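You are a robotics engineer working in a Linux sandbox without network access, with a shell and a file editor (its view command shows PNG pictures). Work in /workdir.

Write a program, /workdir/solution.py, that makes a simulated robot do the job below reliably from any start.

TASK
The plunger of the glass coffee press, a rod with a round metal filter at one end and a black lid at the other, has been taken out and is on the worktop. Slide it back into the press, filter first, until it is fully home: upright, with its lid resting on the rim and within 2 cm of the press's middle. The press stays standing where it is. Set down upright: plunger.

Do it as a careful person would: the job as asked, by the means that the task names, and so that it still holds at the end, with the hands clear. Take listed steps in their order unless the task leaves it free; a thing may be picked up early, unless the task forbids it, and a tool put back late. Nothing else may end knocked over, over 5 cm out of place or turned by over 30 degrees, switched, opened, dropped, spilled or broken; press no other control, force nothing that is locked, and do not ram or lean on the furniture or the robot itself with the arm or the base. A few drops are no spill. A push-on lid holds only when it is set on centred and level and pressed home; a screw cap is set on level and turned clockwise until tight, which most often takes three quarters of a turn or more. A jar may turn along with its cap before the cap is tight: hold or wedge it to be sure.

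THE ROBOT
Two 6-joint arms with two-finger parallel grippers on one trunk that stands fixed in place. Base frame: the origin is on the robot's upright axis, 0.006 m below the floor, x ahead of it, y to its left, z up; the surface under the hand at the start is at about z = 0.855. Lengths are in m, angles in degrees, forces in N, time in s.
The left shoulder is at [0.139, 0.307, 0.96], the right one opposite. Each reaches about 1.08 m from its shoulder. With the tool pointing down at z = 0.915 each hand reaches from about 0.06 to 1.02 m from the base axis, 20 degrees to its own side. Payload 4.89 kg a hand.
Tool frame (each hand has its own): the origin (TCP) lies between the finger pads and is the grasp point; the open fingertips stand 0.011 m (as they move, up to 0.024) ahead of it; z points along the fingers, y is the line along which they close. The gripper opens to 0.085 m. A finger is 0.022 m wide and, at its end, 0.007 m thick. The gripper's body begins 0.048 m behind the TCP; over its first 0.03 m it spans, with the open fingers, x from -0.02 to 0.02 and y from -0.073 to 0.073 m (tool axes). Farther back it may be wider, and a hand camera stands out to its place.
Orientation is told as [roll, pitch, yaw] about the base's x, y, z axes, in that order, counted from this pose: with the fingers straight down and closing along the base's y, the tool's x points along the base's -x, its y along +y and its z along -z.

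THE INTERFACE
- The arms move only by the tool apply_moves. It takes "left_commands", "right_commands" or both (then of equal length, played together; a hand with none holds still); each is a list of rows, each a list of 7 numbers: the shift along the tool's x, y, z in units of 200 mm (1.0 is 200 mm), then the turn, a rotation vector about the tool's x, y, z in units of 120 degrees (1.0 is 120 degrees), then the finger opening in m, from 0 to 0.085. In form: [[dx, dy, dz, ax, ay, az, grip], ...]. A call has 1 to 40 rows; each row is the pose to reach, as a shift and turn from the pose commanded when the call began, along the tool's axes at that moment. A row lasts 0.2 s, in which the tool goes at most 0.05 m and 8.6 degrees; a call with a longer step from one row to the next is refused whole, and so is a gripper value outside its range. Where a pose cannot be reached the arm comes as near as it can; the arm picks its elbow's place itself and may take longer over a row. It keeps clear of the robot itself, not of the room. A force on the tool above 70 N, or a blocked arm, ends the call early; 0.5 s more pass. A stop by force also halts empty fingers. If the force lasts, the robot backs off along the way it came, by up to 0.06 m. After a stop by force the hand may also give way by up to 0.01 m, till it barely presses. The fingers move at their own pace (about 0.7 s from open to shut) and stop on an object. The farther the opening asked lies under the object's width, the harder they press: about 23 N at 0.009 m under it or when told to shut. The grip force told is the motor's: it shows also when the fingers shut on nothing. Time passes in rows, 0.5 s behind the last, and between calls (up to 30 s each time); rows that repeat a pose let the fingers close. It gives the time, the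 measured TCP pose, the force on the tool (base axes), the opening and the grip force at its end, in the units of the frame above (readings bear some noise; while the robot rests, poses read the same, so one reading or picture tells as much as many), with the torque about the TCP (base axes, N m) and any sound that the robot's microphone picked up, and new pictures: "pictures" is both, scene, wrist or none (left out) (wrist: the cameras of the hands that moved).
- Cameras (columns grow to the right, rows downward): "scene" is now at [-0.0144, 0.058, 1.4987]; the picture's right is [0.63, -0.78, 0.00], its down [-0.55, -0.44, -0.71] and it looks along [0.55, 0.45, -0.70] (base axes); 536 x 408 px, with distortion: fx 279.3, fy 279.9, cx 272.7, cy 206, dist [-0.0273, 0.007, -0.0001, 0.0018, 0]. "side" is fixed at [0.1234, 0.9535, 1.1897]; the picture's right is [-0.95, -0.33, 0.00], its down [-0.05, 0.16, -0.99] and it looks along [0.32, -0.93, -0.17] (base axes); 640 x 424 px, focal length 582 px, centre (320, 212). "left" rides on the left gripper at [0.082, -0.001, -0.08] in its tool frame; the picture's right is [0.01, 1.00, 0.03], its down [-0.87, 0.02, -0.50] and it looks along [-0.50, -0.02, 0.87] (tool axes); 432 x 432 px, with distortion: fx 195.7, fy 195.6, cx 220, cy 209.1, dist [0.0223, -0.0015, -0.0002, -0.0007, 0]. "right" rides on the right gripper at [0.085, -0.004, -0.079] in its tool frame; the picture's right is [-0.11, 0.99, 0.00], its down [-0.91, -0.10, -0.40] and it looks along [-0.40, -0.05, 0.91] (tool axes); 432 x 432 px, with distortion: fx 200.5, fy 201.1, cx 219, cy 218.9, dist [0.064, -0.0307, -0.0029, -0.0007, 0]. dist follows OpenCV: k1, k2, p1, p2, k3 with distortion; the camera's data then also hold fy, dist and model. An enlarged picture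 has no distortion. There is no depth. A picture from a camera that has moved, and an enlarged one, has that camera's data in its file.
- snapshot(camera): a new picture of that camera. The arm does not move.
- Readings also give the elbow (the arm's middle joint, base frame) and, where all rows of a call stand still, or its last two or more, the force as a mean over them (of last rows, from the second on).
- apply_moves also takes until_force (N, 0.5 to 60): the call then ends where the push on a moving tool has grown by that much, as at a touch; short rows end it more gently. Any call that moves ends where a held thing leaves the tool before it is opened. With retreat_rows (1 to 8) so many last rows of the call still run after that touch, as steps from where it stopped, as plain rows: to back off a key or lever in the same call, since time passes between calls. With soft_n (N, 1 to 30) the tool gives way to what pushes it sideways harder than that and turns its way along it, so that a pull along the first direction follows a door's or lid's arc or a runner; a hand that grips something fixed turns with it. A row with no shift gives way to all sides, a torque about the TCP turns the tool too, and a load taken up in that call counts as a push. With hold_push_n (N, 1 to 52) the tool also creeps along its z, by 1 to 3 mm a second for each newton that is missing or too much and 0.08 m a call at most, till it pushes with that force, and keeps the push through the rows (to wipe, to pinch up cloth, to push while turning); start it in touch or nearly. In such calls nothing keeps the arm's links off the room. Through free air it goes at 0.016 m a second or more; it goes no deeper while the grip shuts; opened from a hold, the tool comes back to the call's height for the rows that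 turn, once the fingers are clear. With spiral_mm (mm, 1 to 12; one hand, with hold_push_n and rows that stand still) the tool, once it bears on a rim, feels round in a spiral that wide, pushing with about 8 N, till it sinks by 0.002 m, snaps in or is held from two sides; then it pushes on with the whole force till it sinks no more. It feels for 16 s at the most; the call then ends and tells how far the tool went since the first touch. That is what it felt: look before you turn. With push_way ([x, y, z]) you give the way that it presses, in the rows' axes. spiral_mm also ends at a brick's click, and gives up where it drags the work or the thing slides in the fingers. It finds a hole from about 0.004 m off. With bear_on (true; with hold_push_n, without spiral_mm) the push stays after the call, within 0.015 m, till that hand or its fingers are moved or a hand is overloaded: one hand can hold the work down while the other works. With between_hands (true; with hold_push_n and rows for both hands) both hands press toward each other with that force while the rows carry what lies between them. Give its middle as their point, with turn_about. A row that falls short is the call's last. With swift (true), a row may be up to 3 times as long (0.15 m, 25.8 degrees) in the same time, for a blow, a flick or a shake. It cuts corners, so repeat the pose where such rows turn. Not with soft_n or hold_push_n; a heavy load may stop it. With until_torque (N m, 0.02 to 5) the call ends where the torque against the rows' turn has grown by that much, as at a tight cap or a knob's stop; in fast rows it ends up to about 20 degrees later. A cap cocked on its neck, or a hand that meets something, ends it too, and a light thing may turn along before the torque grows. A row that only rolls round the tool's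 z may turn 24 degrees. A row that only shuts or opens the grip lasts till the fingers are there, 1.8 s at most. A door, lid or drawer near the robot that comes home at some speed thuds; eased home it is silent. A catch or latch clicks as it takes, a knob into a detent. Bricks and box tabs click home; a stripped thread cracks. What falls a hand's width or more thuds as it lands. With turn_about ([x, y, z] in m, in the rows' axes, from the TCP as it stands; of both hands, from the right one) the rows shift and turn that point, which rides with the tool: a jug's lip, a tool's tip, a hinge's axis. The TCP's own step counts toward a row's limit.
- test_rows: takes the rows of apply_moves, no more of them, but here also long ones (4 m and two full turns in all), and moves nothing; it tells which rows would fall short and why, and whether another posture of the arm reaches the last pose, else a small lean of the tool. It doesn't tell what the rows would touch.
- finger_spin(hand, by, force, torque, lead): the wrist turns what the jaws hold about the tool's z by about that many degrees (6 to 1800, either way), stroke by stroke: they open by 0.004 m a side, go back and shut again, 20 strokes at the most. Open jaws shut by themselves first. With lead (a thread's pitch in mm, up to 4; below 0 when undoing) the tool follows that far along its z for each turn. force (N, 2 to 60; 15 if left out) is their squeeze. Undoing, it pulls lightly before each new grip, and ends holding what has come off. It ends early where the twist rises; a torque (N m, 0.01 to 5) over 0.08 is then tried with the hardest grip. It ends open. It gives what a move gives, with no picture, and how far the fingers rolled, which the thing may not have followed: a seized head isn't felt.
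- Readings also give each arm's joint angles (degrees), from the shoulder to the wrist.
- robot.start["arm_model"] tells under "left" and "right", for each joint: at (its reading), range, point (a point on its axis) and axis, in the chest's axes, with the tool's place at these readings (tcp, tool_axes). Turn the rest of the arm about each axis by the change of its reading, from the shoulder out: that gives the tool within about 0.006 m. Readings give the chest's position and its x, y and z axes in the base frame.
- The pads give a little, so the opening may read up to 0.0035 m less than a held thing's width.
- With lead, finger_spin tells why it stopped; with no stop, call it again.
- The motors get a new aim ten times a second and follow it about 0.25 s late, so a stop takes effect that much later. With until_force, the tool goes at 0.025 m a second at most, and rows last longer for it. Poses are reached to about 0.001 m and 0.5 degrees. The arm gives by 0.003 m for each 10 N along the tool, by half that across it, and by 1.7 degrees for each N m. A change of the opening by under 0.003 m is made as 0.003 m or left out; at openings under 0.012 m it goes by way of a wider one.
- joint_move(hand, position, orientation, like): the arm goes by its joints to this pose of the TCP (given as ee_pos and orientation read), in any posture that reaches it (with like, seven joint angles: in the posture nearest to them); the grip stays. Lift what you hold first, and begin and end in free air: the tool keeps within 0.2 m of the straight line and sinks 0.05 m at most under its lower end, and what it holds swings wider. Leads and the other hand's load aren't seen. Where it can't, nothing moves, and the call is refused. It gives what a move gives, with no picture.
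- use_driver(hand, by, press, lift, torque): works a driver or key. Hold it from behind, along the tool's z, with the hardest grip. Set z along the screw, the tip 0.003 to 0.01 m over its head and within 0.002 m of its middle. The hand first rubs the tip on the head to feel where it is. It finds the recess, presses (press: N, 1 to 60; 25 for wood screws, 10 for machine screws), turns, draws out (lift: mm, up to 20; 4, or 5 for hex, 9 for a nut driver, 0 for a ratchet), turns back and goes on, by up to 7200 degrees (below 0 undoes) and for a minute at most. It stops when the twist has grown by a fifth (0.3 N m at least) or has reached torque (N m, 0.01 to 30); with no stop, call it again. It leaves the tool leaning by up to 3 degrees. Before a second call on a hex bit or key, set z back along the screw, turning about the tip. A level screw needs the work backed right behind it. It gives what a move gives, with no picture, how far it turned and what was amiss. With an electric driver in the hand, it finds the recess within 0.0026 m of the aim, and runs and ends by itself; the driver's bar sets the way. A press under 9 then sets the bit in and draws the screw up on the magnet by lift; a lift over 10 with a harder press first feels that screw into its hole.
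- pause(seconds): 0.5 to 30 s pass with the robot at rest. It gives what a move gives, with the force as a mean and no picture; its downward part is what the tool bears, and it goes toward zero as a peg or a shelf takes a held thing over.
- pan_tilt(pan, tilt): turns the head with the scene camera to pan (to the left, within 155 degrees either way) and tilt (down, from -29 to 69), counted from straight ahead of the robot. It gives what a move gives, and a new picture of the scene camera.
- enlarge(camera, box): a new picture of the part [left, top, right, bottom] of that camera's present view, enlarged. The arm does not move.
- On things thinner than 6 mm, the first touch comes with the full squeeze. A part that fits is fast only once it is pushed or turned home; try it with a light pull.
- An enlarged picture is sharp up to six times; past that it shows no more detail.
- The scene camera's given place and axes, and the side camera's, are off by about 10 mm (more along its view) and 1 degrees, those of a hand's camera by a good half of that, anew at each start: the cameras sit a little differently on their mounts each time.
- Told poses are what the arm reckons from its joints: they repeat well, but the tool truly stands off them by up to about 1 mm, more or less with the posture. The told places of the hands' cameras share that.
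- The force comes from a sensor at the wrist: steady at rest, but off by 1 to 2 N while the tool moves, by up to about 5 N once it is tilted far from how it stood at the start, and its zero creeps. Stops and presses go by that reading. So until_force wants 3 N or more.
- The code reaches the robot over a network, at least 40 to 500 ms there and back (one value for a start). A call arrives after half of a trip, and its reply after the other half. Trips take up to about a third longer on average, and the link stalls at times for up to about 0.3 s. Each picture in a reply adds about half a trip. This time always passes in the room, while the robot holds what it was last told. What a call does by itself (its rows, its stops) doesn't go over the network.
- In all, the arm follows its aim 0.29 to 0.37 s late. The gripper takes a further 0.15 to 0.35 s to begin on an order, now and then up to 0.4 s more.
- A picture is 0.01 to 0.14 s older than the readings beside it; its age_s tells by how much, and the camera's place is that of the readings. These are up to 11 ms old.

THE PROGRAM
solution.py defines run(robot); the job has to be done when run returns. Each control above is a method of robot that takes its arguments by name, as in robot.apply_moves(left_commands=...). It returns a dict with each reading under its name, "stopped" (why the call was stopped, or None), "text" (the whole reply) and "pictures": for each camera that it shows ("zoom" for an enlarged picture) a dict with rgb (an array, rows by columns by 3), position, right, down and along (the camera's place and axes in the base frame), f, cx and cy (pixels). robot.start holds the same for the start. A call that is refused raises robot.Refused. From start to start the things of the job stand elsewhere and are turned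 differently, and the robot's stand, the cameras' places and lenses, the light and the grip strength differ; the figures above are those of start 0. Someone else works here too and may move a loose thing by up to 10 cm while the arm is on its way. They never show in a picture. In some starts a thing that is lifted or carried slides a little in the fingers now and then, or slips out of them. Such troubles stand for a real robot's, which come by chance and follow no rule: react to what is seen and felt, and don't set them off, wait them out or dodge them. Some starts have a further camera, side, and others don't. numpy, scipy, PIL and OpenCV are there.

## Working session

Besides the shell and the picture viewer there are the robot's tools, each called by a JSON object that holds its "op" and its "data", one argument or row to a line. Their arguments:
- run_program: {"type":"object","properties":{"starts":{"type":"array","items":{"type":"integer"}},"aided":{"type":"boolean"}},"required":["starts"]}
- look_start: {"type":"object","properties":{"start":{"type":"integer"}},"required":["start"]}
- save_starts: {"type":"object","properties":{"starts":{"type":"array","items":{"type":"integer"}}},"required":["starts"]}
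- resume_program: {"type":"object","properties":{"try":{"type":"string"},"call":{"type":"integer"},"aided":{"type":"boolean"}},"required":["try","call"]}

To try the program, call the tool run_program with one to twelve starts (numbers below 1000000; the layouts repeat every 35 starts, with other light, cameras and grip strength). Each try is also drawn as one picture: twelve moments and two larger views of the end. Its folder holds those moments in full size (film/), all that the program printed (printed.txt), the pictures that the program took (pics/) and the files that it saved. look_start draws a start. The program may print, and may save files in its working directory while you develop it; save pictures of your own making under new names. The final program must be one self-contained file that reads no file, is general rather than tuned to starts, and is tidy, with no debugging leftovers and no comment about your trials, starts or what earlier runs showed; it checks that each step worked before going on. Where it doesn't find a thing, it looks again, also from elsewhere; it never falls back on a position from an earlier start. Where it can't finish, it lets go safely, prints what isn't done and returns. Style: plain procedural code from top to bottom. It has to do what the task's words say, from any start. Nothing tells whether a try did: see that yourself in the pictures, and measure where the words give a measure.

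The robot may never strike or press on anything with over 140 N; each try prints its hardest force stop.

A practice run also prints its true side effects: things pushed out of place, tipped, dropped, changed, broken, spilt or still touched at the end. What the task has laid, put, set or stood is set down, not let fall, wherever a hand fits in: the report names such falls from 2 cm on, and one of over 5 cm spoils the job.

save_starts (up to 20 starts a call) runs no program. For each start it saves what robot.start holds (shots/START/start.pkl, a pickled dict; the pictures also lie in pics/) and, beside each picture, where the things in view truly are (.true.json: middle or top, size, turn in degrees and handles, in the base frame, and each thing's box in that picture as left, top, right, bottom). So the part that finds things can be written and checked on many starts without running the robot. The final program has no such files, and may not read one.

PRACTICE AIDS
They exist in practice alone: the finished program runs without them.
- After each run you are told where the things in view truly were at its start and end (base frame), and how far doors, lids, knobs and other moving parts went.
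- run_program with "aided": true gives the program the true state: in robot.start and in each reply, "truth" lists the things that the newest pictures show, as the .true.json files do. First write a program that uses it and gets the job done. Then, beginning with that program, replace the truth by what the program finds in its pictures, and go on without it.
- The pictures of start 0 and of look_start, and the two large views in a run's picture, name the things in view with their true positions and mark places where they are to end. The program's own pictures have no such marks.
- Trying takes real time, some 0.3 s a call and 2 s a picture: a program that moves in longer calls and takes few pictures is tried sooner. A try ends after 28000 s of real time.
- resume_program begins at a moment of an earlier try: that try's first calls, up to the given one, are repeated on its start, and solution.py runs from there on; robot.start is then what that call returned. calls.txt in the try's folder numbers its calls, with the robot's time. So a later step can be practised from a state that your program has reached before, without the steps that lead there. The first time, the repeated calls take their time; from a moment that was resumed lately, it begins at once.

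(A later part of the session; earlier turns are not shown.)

View /workdir/runs/025_start5029/film.png

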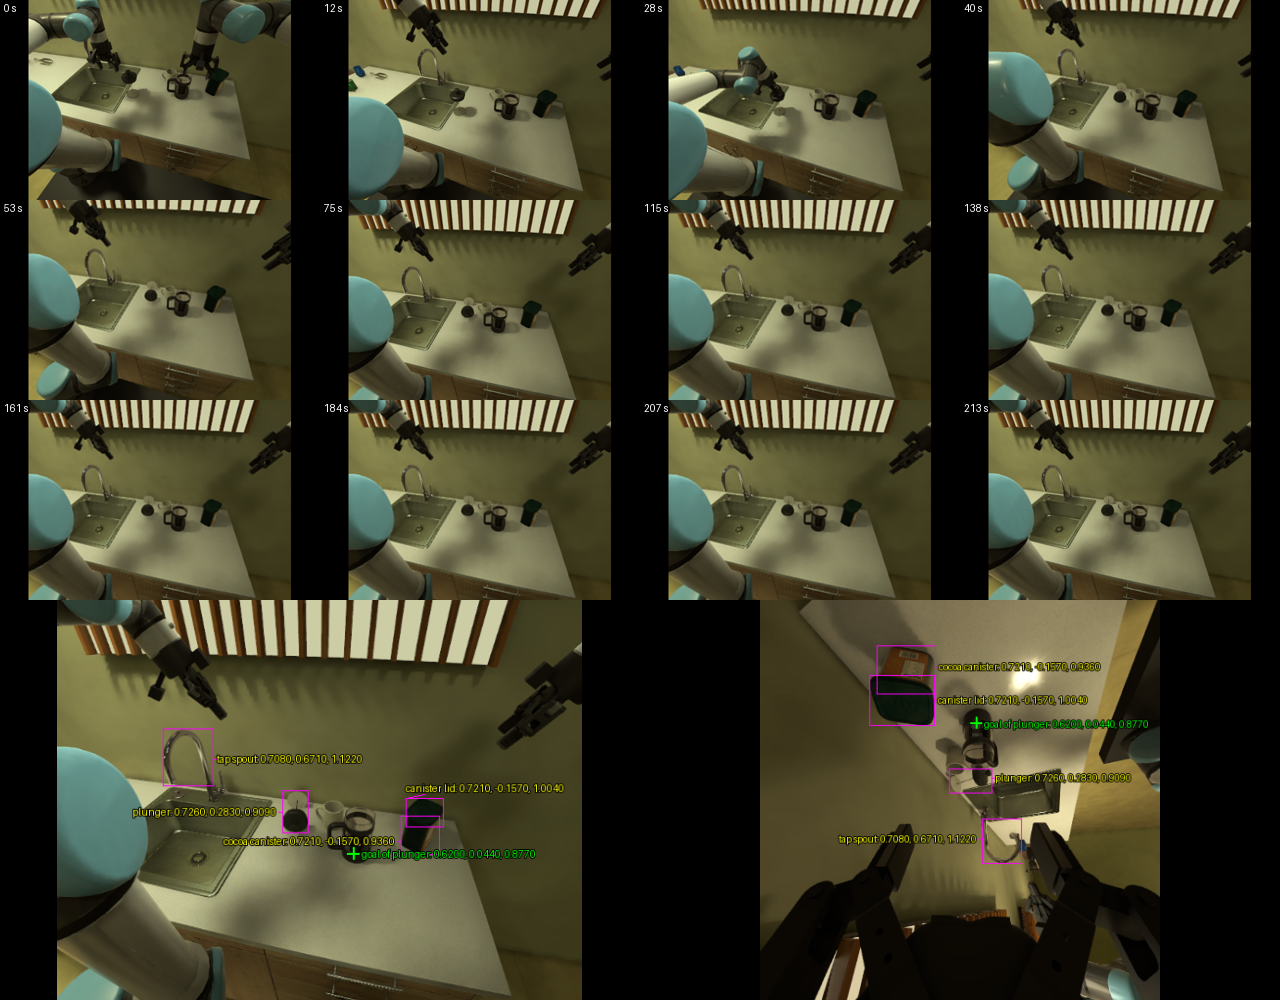

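```bash
cd /workdir && cat runs/025_start5029/calls.txt | cut -c1-170 | head -110; ls runs/025_start5029/pics | head -150 | tr '\n' ' '
```

```text
1 0.1 s enlarge
2 1.4 s enlarge
3 1.7 s enlarge
4 2.0 s enlarge
5 2.6 s enlarge
6 3.1 s enlarge
7 3.6 s test_rows
8 7.0 s apply_moves
9 7.1 s test_rows
10 10.7 s apply_moves
11 11.9 s pan_tilt
12 12.2 s enlarge
13 12.4 s enlarge
14 12.7 s enlarge
15 13.0 s enlarge
16 13.4 s enlarge
17 13.8 s enlarge
18 14.3 s test_rows
19 17.8 s apply_moves
20 21.6 s apply_moves
21 21.7 s enlarge
22 22.1 s enlarge
23 22.5 s enlarge
24 27.9 s apply_moves
25 28.1 s enlarge
26 28.5 s enlarge
27 28.9 s enlarge
28 31.1 s apply_moves
29 34.7 s apply_moves
30 36.3 s apply_moves
31 36.5 s test_rows
32 39.1 s apply_moves
33 39.2 s test_rows
34 40.4 s apply_moves
35 41.6 s pan_tilt
36 41.8 s enlarge
37 42.1 s enlarge
38 42.4 s enlarge
39 42.7 s enlarge
40 43.1 s enlarge
41 43.5 s enlarge
42 43.9 s enlarge
43 44.5 s enlarge
44 44.8 s enlarge
45 45.3 s enlarge
46 52.6 s enlarge
47 53.0 s enlarge
48 53.4 s enlarge
49 53.9 s enlarge
50 54.1 s enlarge
51 54.4 s enlarge
52 70.8 s test_rows
53 72.2 s apply_moves
54 72.3 s test_rows
55 73.9 s apply_moves
56 75.1 s pan_tilt
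57 75.3 s enlarge
58 75.6 s enlarge
59 75.9 s enlarge
60 76.2 s enlarge
61 76.7 s enlarge
62 77.1 s enlarge
63 77.5 s enlarge
64 77.8 s enlarge
65 78.0 s enlarge
66 93.3 s test_rows
67 94.4 s apply_moves
68 94.6 s test_rows
69 95.7 s apply_moves
70 96.9 s pan_tilt
71 97.1 s enlarge
72 97.4 s enlarge
73 97.7 s enlarge
74 98.0 s enlarge
75 98.5 s enlarge
76 98.9 s enlarge
77 99.3 s enlarge
78 99.6 s enlarge
79 99.8 s enlarge
80 115.2 s test_rows
81 116.4 s apply_moves
82 116.8 s test_rows
83 117.9 s apply_moves
84 119.0 s pan_tilt
85 119.3 s enlarge
86 119.6 s enlarge
87 119.9 s enlarge
88 120.2 s enlarge
89 120.7 s enlarge
90 121.1 s enlarge
91 121.5 s enlarge
92 121.8 s enlarge
93 122.1 s enlarge
94 138.5 s test_rows
95 139.6 s apply_moves
96 139.8 s test_rows
97 140.9 s apply_moves
98 142.1 s pan_tilt
99 142.3 s enlarge
100 142.6 s enlarge
101 142.9 s enlarge
102 143.2 s enlarge
103 143.7 s enlarge
104 144.1 s enlarge
105 144.6 s enlarge
106 144.8 s enlarge
107 145.1 s enlarge
108 161.0 s test_rows
109 162.2 s apply_moves
110 162.3 s test_rows
000_left.json 000_left.png 000_right.json 000_right.png 000_scene.json 000_scene.png 001_zoom.json 001_zoom.png 002_zoom.json 002_zoom.png 003_zoom.json 003_zoom.png 004_zoom.json 004_zoom.png 005_zoom.json 005_zoom.png 006_zoom.json 006_zoom.png 012_scene.json 012_scene.png 013_zoom.json 013_zoom.png 014_zoom.json 014_zoom.png 015_zoom.json 015_zoom.png 016_zoom.json 016_zoom.png 017_zoom.json 017_zoom.png 018_zoom.json 018_zoom.png 023_zoom.json 023_zoom.png 024_zoom.json 024_zoom.png 025_zoom.json 025_zoom.png 028_zoom.json 028_zoom.png 029_zoom.json 029_zoom.png 030_zoom.json 030_zoom.png 040_scene.json 040_scene.png 041_zoom.json 041_zoom.png 042_zoom.json 042_zoom.png 043_zoom.json 043_zoom.png 044_zoom.json 044_zoom.png 045_zoom.json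 045_zoom.png 046_zoom.json 046_zoom.png 047_zoom.json 047_zoom.png 048_zoom.json 048_zoom.png 049_zoom.json 049_zoom.png 050_zoom.json 050_zoom.png 051_zoom.json 051_zoom.png 053_zoom.json 053_zoom.png 054_zoom.json 054_zoom.png 055_zoom.json 055_zoom.png 056_zoom.json 056_zoom.png 057_zoom.json 057_zoom.png 063_scene.json 063_scene.png 064_zoom.json 064_zoom.png 065_zoom.json 065_zoom.png 066_zoom.json 066_zoom.png 067_zoom.json 067_zoom.png 068_zoom.json 068_zoom.png 069_zoom.json 069_zoom.png 070_zoom.json 070_zoom.png 071_zoom.json 071_zoom.png 072_zoom.json 072_zoom.png 078_scene.json 078_scene.png 079_zoom.json 079_zoom.png 080_zoom.json 080_zoom.png 081_zoom.json 081_zoom.png 082_zoom.json 082_zoom.png 083_zoom.json 083_zoom.png 084_zoom.json 084_zoom.png 085_zoom.json 085_zoom.png 086_zoom.json 086_zoom.png 087_zoom.json 087_zoom.png 093_scene.json 093_scene.png 094_zoom.json 094_zoom.png 095_zoom.json 095_zoom.png 096_zoom.json 096_zoom.png 097_zoom.json 097_zoom.png 098_zoom.json 098_zoom.png 099_zoom.json 099_zoom.png 100_zoom.json 100_zoom.png 101_zoom.json 101_zoom.png 102_zoom.json 102_zoom.png 108_scene.json 108_scene.png 109_zoom.json 109_zoom.png 110_zoom.json 110_zoom.png 111_zoom.json 111_zoom.png 112_zoom.json 112_zoom.png 113_zoom.json 113_zoom.png 
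```

```bash
cd /workdir && sed -n 1,520p solution.py
```

```text
"""Slide the plunger back into the coffee press.

Both things are solids of revolution, so they are found and measured by fitting their outlines to
the edges in the pictures of the head camera and of both hand cameras. The same fits calibrate the
cameras against each other. One hand takes the plunger by its knob (standing it up first if it
lies), centres it over the press and lowers it by touch, while the other hand watches.

A thing's pose is (foot, axis): the middle of its underside and the unit vector along its length.
A tool's pose is (position, axes). All that is known so far is kept in the dict `world`.
"""
import cv2
import numpy as np
from scipy.optimize import least_squares
from scipy.spatial import cKDTree
from scipy.spatial.transform import Rotation

UP = np.array([0.0, 0.0, 1.0])
TOOL_DOWN = np.diag([-1.0, 1.0, -1.0])
HANDS = ("left", "right")
CAMERAS = ("scene", "left", "right")

# Convex parts as (radius, height) profiles in mm at nominal size; the true size is measured.
LID_TOP = {
    "lid": [(45.2, 142), (45.2, 152), (39.4, 155.7), (3, 159)],
    "knob": [(2.6, 169), (13.7, 175.7), (14.4, 186.6), (12.2, 188.5)],
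}
LID = {"plug": [(40.7, 127), (40.7, 142)], **LID_TOP}
STEEL = {"filter_low": [(40.2, 0)], "filter_high": [(40.2, 6.5)], "rod": [(1.8, 7), (1.8, 127)]}
PLUNGER = {**LID, **STEEL}
PRESS = {
    "base": [(44, 0.5), (46, 2.6), (46.2, 46.2)],
    "glass": [(45, 46), (43.3, 161)],
    "band": [(45.7, 118.8), (45.7, 137)],
    "hole_low": [(42.7, 117.7)],
    "hole_high": [(43.5, 139)],
    "rim": [(42.6, 160.5)],
}
FILTER_RADIUS, LID_RADIUS = 0.040, 0.0452
PLUG_HEIGHT, FLANGE_HEIGHT, RIM_HEIGHT = 0.127, 0.1415, 0.161

# Where the plunger can be held. The knob sits ahead of the TCP to keep the fingertips off the lid.
KNOB = {"height": 0.181, "ahead": 0.006, "opening": 0.062, "width": (0.022, 0.036)}
ROD = {"height": 0.075, "ahead": 0.002, "opening": 0.035, "width": (0.0015, 0.009)}

# Layout of the calibration vector: each camera's shift and turn on its mount, each thing's
# scale across and along its axis, and the height of the worktop.
MOUNT = {"scene": slice(0, 6), "left": slice(6, 12), "right": slice(12, 18)}
SCALE = {"plunger": slice(18, 20), "press": slice(20, 22)}
WORKTOP = 22

FAIR_FIT, GOOD_FIT = 0.45, 0.6  # shares of an outline that a picture bears out

STANDOFF, RELEASE_LIFT = 0.08, 0.05  # how far the open fingers stand off before and after a grip
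WRIST_LENGTH = 0.26  # from the TCP back to the housing of the last joint
WATCH_HEIGHT, TRAVEL_HEIGHT = 0.47, 0.33  # of the TCP over the worktop
CARRY_GAP = 0.035  # between the filter and the rim
CLUTTER_HEIGHT = 0.25  # assumed for things whose tops cannot be told
LEDGE_HEIGHT, LEDGE_DEPTH = 0.5, 0.09  # assumed for what hangs on the wall
SHOULDER_SWING = -32  # farther outward, the housing of the shoulder can meet the worktop's edge
TOPPLED = 30  # degrees from upright
TOUCH = 4.0
TRIES = 8


class Setback(Exception):
    """A step did not work; the message says which."""


# ---------------------------------------------------------------- geometry

def unit(v):
    return v / np.maximum(np.linalg.norm(v, axis=-1, keepdims=True), 1e-12)


def turn(rotvec):
    return cv2.Rodrigues(np.asarray(rotvec, float))[0]


def turn_between(a, b):
    """The shortest turn that takes the unit vector a to b."""
    return turn(unit(np.cross(a, b)) * np.arccos(np.clip(a @ b, -1, 1)))


def rotvec_of(matrix):
    return Rotation.from_matrix(matrix).as_rotvec()


def tilt_of(axis):
    return np.degrees(np.arccos(np.clip(axis[2], -1, 1)))


def heading_of(v):
    return np.degrees(np.arctan2(v[1], v[0]))


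def direction(heading, tilt):
    return Rotation.from_euler("yz", [tilt, heading], degrees=True).apply(UP)


def tool_axes(heading, lean, roll=0):
    """Fingers down, then rolled about themselves and leant so that they point along heading."""
    return Rotation.from_euler("zyz", [roll, -lean, heading], degrees=True).as_matrix() @ TOOL_DOWN


def steps_along(poses, step):
    """The tool poses on the way from the first pose through the others, at most step apart."""
    out = []
    for (p0, axes0), (p1, axes1) in zip(poses, poses[1:]):
        rotvec = rotvec_of(axes0.T @ axes1)
        count = int(max(np.linalg.norm(p1 - p0) / step, np.linalg.norm(rotvec) / np.radians(7))) + 1
        out += [(p0 + t * (p1 - p0), axes0 @ turn(t * rotvec)) for t in np.arange(1, count + 1) / count]
    return out


def point_on(world, kind, height, pose=None):
    """The point on a thing's axis at this nominal height."""
    foot, axis = pose or world[kind]
    return foot + axis * height * world["calibration"][SCALE[kind]][1]


def from_rim(world, height, pose=None):
    """From the middle of the press's rim to the point of the plunger's axis at this height."""
    return point_on(world, "plunger", height, pose) - point_on(world, "press", RIM_HEIGHT)


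def in_press(world, pose=None):
    offset = from_rim(world, 0, pose)
    return offset[2] < -0.008 and np.linalg.norm(offset[:2]) < 0.03


def fallen_pose(world):
    """Where to look first for a plunger that has left the fingers: straight below."""
    offset = from_rim(world, FLANGE_HEIGHT)
    if np.linalg.norm(offset[:2]) < 0.03:
        return world["plunger"][0] - offset, UP
    return np.append(world["plunger"][0][:2], world["calibration"][WORKTOP]), UP


def is_home(world):
    offset = from_rim(world, FLANGE_HEIGHT)
    return abs(offset[2]) < 0.003 and np.linalg.norm(offset[:2]) < 0.006


# ---------------------------------------------------------------- cameras

def told_camera(picture):
    axes = np.column_stack([picture["right"], picture["down"], picture["along"]])
    return {"eye": np.array(picture["position"], float), "axes": turn(rotvec_of(axes)),
            "f": picture["f"], "centre": np.array([picture["cx"], picture["cy"]]) - 0.5}


def corrected(camera, mount):
    return dict(camera, eye=camera["eye"] + camera["axes"] @ mount[:3], axes=camera["axes"] @ turn(mount[3:]))


def project(camera, points):
    local = (points - camera["eye"]) @ camera["axes"]
    return local[..., :2] / np.maximum(local[..., 2:], 0.02) * camera["f"] + camera["centre"]


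def pixels_per_metre(camera, points):
    return camera["f"] / np.maximum((points - camera["eye"]) @ camera["axes"][:, 2], 0.02)


def camera_now(world, name):
    camera = world["cameras"][name]
    if name in HANDS:
        position, axes = tool_pose(world, name)
        camera = dict(camera, eye=position + axes @ camera["eye"], axes=axes @ camera["axes"])
    return corrected(camera, world["calibration"][MOUNT[name]])


def picture_size(world, name):
    return np.array(world["robot"].start["pictures"][name]["rgb"].shape[1::-1])


def take_picture(world, name, low, high):
    """An undistorted picture of this box of the view: its told camera, its true one and its pixels."""
    picture = world["robot"].enlarge(camera=name, box=[int(v) for v in (*low, *high)])["pictures"]["zoom"]
    told = told_camera(picture)
    return told, corrected(told, world["calibration"][MOUNT[name]]), np.asarray(picture["rgb"], np.float32)


# ---------------------------------------------------------------- outlines and edges

def place(body, pose, scale):
    """Body points (an offset from the axis, then a height) as points of the base frame."""
    foot, axis = pose
    radial = body[:, :3] - np.outer(body[:, :3] @ axis, axis)
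    return foot + scale[0] * radial + scale[1] * body[:, 3:] * axis


def outward(sides):
    return unit(np.column_stack([sides[:, 1], -sides[:, 0]]))


def beyond(hull, pixels):
    """How far each pixel lies outside a convex polygon."""
    normals = outward(np.roll(hull, -1, 0) - hull)
    return (pixels @ normals.T - (hull * normals).sum(1)).max(1)


def silhouette(profile, camera, pose, scale):
    """The corners of a convex part's outline, as body points and as pixels."""
    across = unit(np.cross(pose[1], np.eye(3)[np.argmin(abs(pose[1]))]))
    angles = np.linspace(0, 2 * np.pi, 64, endpoint=False)
    ring = np.outer(np.cos(angles), across) + np.outer(np.sin(angles), np.cross(pose[1], across))
    body = np.vstack([np.column_stack([ring * r, np.full(len(ring), h)]) for r, h in profile]) / 1000
    pixels = project(camera, place(body, pose, scale))
    corners = cv2.convexHull(pixels.astype(np.float32), returnPoints=False)[:, 0]
    return body[corners], pixels[corners]


def outline(shape, camera, pose, scale, spacing=0.003):
    """Points on the visible edges of a thing: body point, pixel, normal (dark to light) and part."""
    hulls = {part: silhouette(profile, camera, pose, scale) for part, profile in shape.items()}
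    eye_height = 1000 * (camera["eye"] - pose[0]) @ pose[1]
    remoteness = {part: max(profile[0][1] - eye_height, eye_height - profile[-1][1]) for part, profile in shape.items()}
    columns = []
    for part, (corners, hull) in hulls.items():
        millimetre = 0.001 * pixels_per_metre(camera, place(corners, pose, scale)).max()
        sides = np.roll(hull, -1, 0) - hull
        run_up = np.append(0, np.cumsum(np.linalg.norm(sides, axis=1) + 1e-9))
        stops = np.arange(0, run_up[-1], 1000 * spacing * millimetre)
        side = np.searchsorted(run_up[:-1], stops, side="right") - 1
        share = ((stops - run_up[side]) / np.diff(run_up)[side])[:, None]
        body = corners[side] * (1 - share) + np.roll(corners, -1, 0)[side] * share
        pixels, normals = project(camera, place(body, pose, scale)), outward(sides[side])

        seen, covers = np.full(len(body), part != "glass"), list(camera.get("covers", []))
        if part == "base":
            covers.append(hulls["glass"][1])
        elif part in ("hole_low", "hole_high"):
            seen = beyond(hulls["hole_low" if part == "hole_high" else "hole_high"][1], pixels) < -2 * millimetre
            normals = -normals
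        elif part not in PRESS:
            covers += [hulls[other][1] for other in shape
                       if other != part and (remoteness[other] < remoteness[part] or {part, other} <= set(LID))]
        for cover in covers:
            seen &= beyond(cover, pixels) > millimetre
        columns.append((body[seen], pixels[seen], normals[seen], np.full(seen.sum(), part)))
    return dict(zip(("body", "pixel", "normal", "part"), map(np.concatenate, zip(*columns))))


def edge_maps(image):
    """How clear an edge there is near each pixel: 16 maps by its direction, then 8 for either sign."""
    level = np.log(cv2.GaussianBlur(image.mean(2), (0, 0), 0.6) + 15)
    gx, gy = cv2.Sobel(level, cv2.CV_32F, 1, 0) / 8, cv2.Sobel(level, cv2.CV_32F, 0, 1) / 8
    slope = np.hypot(gx, gy) + 1e-6
    along = [(gx * np.cos(a) + gy * np.sin(a)) / slope for a in np.arange(16) * np.pi / 8]
    maps = [np.clip((c - 0.8) / 0.15, 0, 1) * np.clip((slope - 0.02) / 0.1, 0, 1) for c in along]
    maps += [np.clip((abs(c) - 0.8) / 0.15, 0, 1) * np.clip((slope - 0.01) / 0.025, 0, 1) for c in along[:8]]
    maps = np.array([cv2.blur(cv2.dilate(np.float32(m), np.ones((3, 3))), (3, 3)) for m in maps])
    maps[:, [0, -1]] = maps[:, :, [0, -1]] = 0
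    return maps


def best_shift(maps, line, reach):
    """The score and the shift in pixels at which an outline lies best on the edges."""
    sector = np.round(np.arctan2(line["normal"][:, 1], line["normal"][:, 0]) * 8 / np.pi).astype(int)
    layer = np.where(np.isin(line["part"], [*STEEL, "rim"]), 16 + sector % 8, sector % 16)
    shifts = np.arange(-int(reach), int(reach) + 1)
    pixels = np.round(line["pixel"]).astype(int)
    cols = np.clip(pixels[:, :1] + shifts, 0, maps.shape[2] - 1)
    rows = np.clip(pixels[:, 1:] + shifts, 0, maps.shape[1] - 1)
    weights = np.where(np.isin(line["part"], [*STEEL]), 0.4, 1.0)
    scores = np.tensordot(weights, maps[layer[:, None, None], rows[:, :, None], cols[:, None, :]], 1)
    row, col = np.unravel_index(scores.argmax(), scores.shape)
    return scores[row, col] / max(weights.sum(), 1), shifts[[col, row]]


def nearest_edges(image, line, reach):
    """For each outline point: how far along its normal the picture's edge lies, and how clear (0 to 1)."""
    span = np.arange(-reach - 2, reach + 2.1, 0.5)
    grid = line["pixel"][:, None] + line["normal"][:, None] * span[:, None]
    sideways = outward(line["normal"])[:, None]
    colours = np.mean([cv2.remap(image, np.float32(grid + s * sideways), None, cv2.INTER_LINEAR,
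                                 borderMode=cv2.BORDER_REPLICATE) for s in range(-2, 3)], 0)
    grey = colours.mean(2)
    change = colours[:, 5:-1] - colours[:, 1:-5]
    response = change.mean(2)
    steel, rim = np.isin(line["part"], [*STEEL]), line["part"] == "rim"
    response[steel] = np.sqrt((change[steel] ** 2).mean(2))  # steel may be darker or lighter
    response[rim] = (grey[:, 6:] + grey[:, :-6] - 2 * grey[:, 3:-3])[rim]  # the rim is a dark line
    response /= grey.mean(1, keepdims=True) + 15

    span, before, middle, after = span[4:-4], response[:, :-2], response[:, 1:-1], response[:, 2:]
    peaks = np.where((middle > before) & (middle >= after), np.clip(middle, 0, 0.4), 0)
    best = np.arange(len(peaks)), (np.sqrt(peaks) * np.exp(-0.5 * (span / reach) ** 2)).argmax(1)
    bend = np.minimum(before[best] - 2 * middle[best] + after[best], -1e-6)
    offsets = span[best[1]] + 0.25 * np.clip((before[best] - after[best]) / bend, -1, 1)
    in_view = ((line["pixel"] > 3) & (line["pixel"] < np.array(image.shape[1::-1]) - 4)).all(1)
    return offsets, in_view * np.clip((peaks[best] - 0.02) / 0.06, 0, 1)


def nudged(pose, change):
    return pose[0] + change[:3], unit(pose[1] + change[3:])


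def misfit(line, camera, pose, scale):
    """How many pixels the thing's edges lie off those that were found in the picture."""
    return ((project(camera, place(line["body"], pose, scale)) - line["edge"]) * line["normal"]).sum(1)


def fit_outline(shape, camera, image, pose, scale):
    """Pull an outline onto the edges: gives the share that is borne out, the pose and those points."""
    for reach in (12, 9, 6, 4, 3, 2.5):
        line = outline(shape, camera, pose, scale)
        if not 30 < len(line["part"]) < 3000:
            return 0, pose, line
        offsets, clarity = nearest_edges(image, line, reach)
        line["edge"] = line["pixel"] + line["normal"] * offsets[:, None]
        line["weight"] = clarity * np.where(line["part"] == "rod", 0.5, 1)

        def residuals(change):
            return np.append(line["weight"] * misfit(line, camera, nudged(pose, change), scale), 10 * change)

        fit = least_squares(residuals, np.zeros(6), loss="cauchy", f_scale=reach / 5, x_scale=0.01, max_nfev=8)
        pose = nudged(pose, fit.x)
    good = (abs(misfit(line, camera, pose, scale)) < 1.2) & (clarity > 0.25)
    steel = np.isin(line["part"], [*STEEL])
    share = min(good[group].mean() for group in (steel, ~steel) if group.any())
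    return share, pose, {key: column[good] for key, column in line.items()}


# ---------------------------------------------------------------- finding and measuring

def lid_lightness(camera, image, pose, scale):
    """The share of the lid's area that is too light to be black plastic."""
    mask = np.zeros(image.shape[:2], np.uint8)
    cv2.fillConvexPoly(mask, np.int32(silhouette(LID["lid"], camera, pose, scale)[1]), 1)
    grey = image.mean(2)
    return np.mean(grey[mask > 0] > 0.65 * np.percentile(grey, 85)) if mask.any() else 1.0


def plausible(world, kind, camera, image, pose, guess):
    """Whether a fitted outline can be the thing: the empty press and the plunger resemble each other."""
    if np.linalg.norm(point_on(world, kind, PLUG_HEIGHT, pose) - point_on(world, kind, PLUG_HEIGHT, guess)) > 0.15:
        return False
    if kind == "press":
        return tilt_of(pose[1]) < 6
    if in_press(world, guess) and from_rim(world, FLANGE_HEIGHT, pose)[2] < -0.012:
        return False
    return bool(world["holder"]) or lid_lightness(camera, image, pose, world["calibration"][SCALE[kind]]) < 0.25


def clear_parts(world, kind, pose):
    """The parts of a thing that are not behind the glass."""
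    if kind == "press":
        return PRESS
    if not in_press(world, pose):
        return PLUNGER
    return LID if from_rim(world, PLUG_HEIGHT, pose)[2] > -0.005 else LID_TOP


def sight(world, name, kind, guess):
    """Look closely with one camera for a thing near a guessed pose; None if it is not seen there."""
    shape = clear_parts(world, kind, guess)
    scale = world["calibration"][SCALE[kind]]
    camera, size = camera_now(world, name), picture_size(world, name)
    ends = np.array([point_on(world, kind, h, guess) for h in (0.12 if shape in (LID, LID_TOP) else 0, 0.16)])
    pixels, border = project(camera, ends), 0.08 * pixels_per_metre(camera, ends)[:, None]
    if (pixels < 0).any() or (pixels > size).any():
        return None
    low, high = np.maximum((pixels - border).min(0), 0), np.minimum((pixels + border).max(0), size)
    told, camera, image = take_picture(world, name, low, high)
    if kind == "press" and "plunger" in world and (world["holder"] or in_press(world)):
        camera["covers"] = [silhouette(profile, camera, world["plunger"], scale)[1]
                            for profile in (LID if in_press(world) else PLUNGER).values()]

    density = pixels_per_metre(camera, ends.mean(0))
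    shrink = min(1.0, 400 / density)
    small = dict(camera, f=camera["f"] * shrink, centre=(camera["centre"] + 0.5) * shrink - 0.5,
                 covers=[cover * shrink for cover in camera.get("covers", [])])
    maps = edge_maps(cv2.resize(image, None, fx=shrink, fy=shrink, interpolation=cv2.INTER_AREA))
    image = cv2.GaussianBlur(image, (0, 0), 0.8)

    def slid_onto_edges(lean):
        axis = turn_between(UP, guess[1]) @ lean
        foot = guess[0] + PLUG_HEIGHT * (guess[1] - axis)
        score, shift = best_shift(maps, outline(shape, small, (foot, axis), scale, 0.006), 0.04 * density * shrink)
        return score, (foot + camera["axes"][:, :2] @ shift / (density * shrink), axis)

    starts = [guess, slid_onto_edges(UP)[1]]
    if shape in (PLUNGER, LID):
        leans = [direction(heading, tilt) for tilt in (8, 16, 25) for heading in range(0, 360, 30)]
        starts.append(max(map(slid_onto_edges, leans), key=lambda trial: trial[0])[1])
    fits = [fit_outline(shape, camera, image, start, scale) for start in starts]
    fits = [fit for fit in fits if fit[0] > FAIR_FIT and plausible(world, kind, camera, image, fit[1], guess)]
    if not fits:
        return None
    share, pose, line = max(fits, key=lambda fit: fit[0])
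    return {"name": name, "told": told, "pose": pose, "line": line, "share": share}


def reconcile(world, kind, sightings):
    """Fit one pose, and the calibration, to the sightings; keep both if the sightings agree."""
    prior, start = world["calibration"], sightings[0]["pose"]
    whiten = np.linalg.inv(np.linalg.cholesky(world["covariance"]))
    weights = [s["line"]["weight"] / 0.0015 / pixels_per_metre(s["told"], place(s["line"]["body"], start, (1, 1)))
               for s in sightings]

    def errors(x):
        calibration, pose = prior + x[6:], nudged(start, x[:6])
        known = [whiten @ x[6:], x[3:6]]
        if kind == "press":
            known += [pose[1][:2] / 0.002, [(pose[0][2] - calibration[WORKTOP]) / 0.0002]]
        return [np.concatenate(known)] + [
            w * misfit(s["line"], corrected(s["told"], calibration[MOUNT[s["name"]]]), pose, calibration[SCALE[kind]])
            for s, w in zip(sightings, weights)]

    fit = least_squares(lambda x: np.concatenate(errors(x)), np.zeros(6 + len(prior)), x_scale=0.05, max_nfev=6)
    surprise, *misfits = errors(fit.x)
    if surprise @ surprise > 40 or max(np.sqrt(np.mean(m ** 2)) for m in misfits) > 0.5:
        return False
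    foot, axis = nudged(start, fit.x[:6])
    world[kind] = foot, UP if kind == "press" else axis
    world["calibration"] = prior + fit.x[6:]
    world["covariance"] = np.linalg.inv(fit.jac.T @ fit.jac)[6:, 6:]
    return True


def measure(world, kind, found=None):
    """Measure a thing near its last pose, or near a sighting; gives the number of cameras that agree."""
    guess = found["pose"] if found else world[kind]
    sightings = [found if found and found["name"] == name else sight(world, name, kind, guess) for name in CAMERAS]
    sightings = sorted(filter(None, sightings), key=lambda s: -s["share"])
    if not sightings or len(sightings) == 1 and sightings[0]["share"] < GOOD_FIT:
        return 0
    groups = [sightings]
    if len(sightings) == 3:
        groups += [sightings[:2], sightings[::2], sightings[1:]]
    return next((len(group) for group in groups if reconcile(world, kind, group)), 0)


def likely_poses(world, kind, camera, maps, axes):
    """The few poses on the worktop, with one of these axes, whose outlines fit a whole view best."""
    shape = PRESS if kind == "press" else PLUNGER
    scale, worktop = world["calibration"][SCALE[kind]], world["calibration"][WORKTOP]
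    doubt = np.sqrt(world["covariance"][WORKTOP, WORKTOP])
    levels = [worktop] if doubt < 0.02 else [worktop - doubt, worktop, worktop + doubt]
    cells = [np.array([x, y, z])
             for x in np.arange(0.15, 1.2, 0.11) for y in np.arange(-0.77, 0.8, 0.11) for z in levels]
    trials = []
    for axis in axes:
        lift = FILTER_RADIUS * np.linalg.norm(axis[:2]) + 0.09 * axis[2]
        for cell in cells:
            middle = cell + lift * UP
            pixel, density = project(camera, middle), pixels_per_metre(camera, middle)
            if (pixel < 0).any() or (pixel > maps.shape[:0:-1]).any() or density > camera["f"] / 0.2:
                continue
            line = outline(shape, camera, (middle - 0.09 * axis, axis), scale, 0.008)
            score, shift = best_shift(maps, line, 0.07 * density)
            ray = camera["axes"] @ np.append((pixel + shift - camera["centre"]) / camera["f"], 1)
            if ray[2] < -0.1:
                middle = camera["eye"] + ray * (middle[2] - camera["eye"][2]) / ray[2]
                trials.append((score, middle - 0.09 * axis, axis))
    poses = []
    for score, foot, axis in sorted(trials, key=lambda trial: -trial[0]):
        if score > 0.4 and len(poses) < 3 and all(
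                np.linalg.norm(project(camera, foot) - project(camera, other)) > 12 for other, _ in poses):
            poses.append((foot, axis))
    return poses


def confirm(world, name, kind, guess):
    """Whether one camera clearly sees the thing near a guessed pose and the others do not object."""
    found = sight(world, name, kind, guess)
    return bool(found and found["share"] > GOOD_FIT and measure(world, kind, found))


def search(world, kind):
    """Look for a thing all over the worktop, with one camera after the other, and then on the press."""
    lying, propped = ([direction(heading, tilt) for heading in range(0, 360, 15)] for tilt in (88, 52))
    for name in CAMERAS:
        _, camera, image = take_picture(world, name, (0, 0), picture_size(world, name))
        maps = edge_maps(image)
        for axes in [[UP]] if kind == "press" else [[UP], lying, propped]:
            if any(confirm(world, name, kind, guess) for guess in likely_poses(world, kind, camera, maps, axes)):
                return True
    if kind == "press":
        return False
    perched = point_on(world, "press", RIM_HEIGHT - PLUG_HEIGHT + 0.004), UP
    return any(confirm(world, name, kind, perched) for name in CAMERAS)


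def locate(world, kind):
    """With empty hands: find a thing where it was last, else anywhere, else from other viewpoints."""
    if kind in world and measure(world, kind) or search(world, kind):
        return
    for x, y in ((0.5, 0), (0.45, 0.3), (0.45, -0.3), (0.85, 0)):
        watch(world, [np.array([x, y + side, world["calibration"][WORKTOP]]) for side in (-0.1, 0.1)])
        if search(world, kind):
            return
    raise Setback(f"the {kind} is nowhere to be seen on the worktop")


def lookup(table, pixels):
    cols, rows = np.moveaxis(np.round(pixels).astype(int), -1, 0)
    inside = (cols >= 0) & (rows >= 0) & (cols < table.shape[1]) & (rows < table.shape[0])
    return table[rows * inside, cols * inside] * inside


def bare_worktop(world, camera, image):
    """The pixels of a whole view that belong to the plain area round the press."""
    level = np.log(cv2.GaussianBlur(image, (0, 0), 1.0) + 25)
    slope = np.hypot(cv2.Sobel(level, cv2.CV_32F, 1, 0), cv2.Sobel(level, cv2.CV_32F, 0, 1)).max(2) / 8
    _, areas = cv2.connectedComponents(cv2.erode(np.uint8(slope < 0.03), np.ones((5, 5))), connectivity=4)
    ring = [radius * direction(heading, 90) for radius in (0.08, 0.13, 0.18) for heading in range(0, 360, 15)]
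    hits = lookup(areas, project(camera, world["press"][0] + ring))
    return cv2.dilate(np.uint8((areas > 0) & (areas == np.bincount(hits, hits > 0).argmax())), np.ones((7, 7)))


def map_worktop(world):
    """Points where something may stand, places where the plunger cannot be laid, and the wall's x."""
    heights = world["calibration"][WORKTOP] + np.arange(0, CLUTTER_HEIGHT, 0.03)
    grid = np.stack(np.meshgrid(np.arange(0, 1.3, 0.015), np.arange(-0.8, 0.8, 0.015), heights, indexing="ij"), -1)
    shaft = np.array([point_on(world, "plunger", height) for height in np.linspace(0, 0.16, 9)])
    empty = cKDTree(shaft[:, :2]).query(grid[..., :2])[0] < LID_RADIUS + 0.005
    for name in CAMERAS:
```

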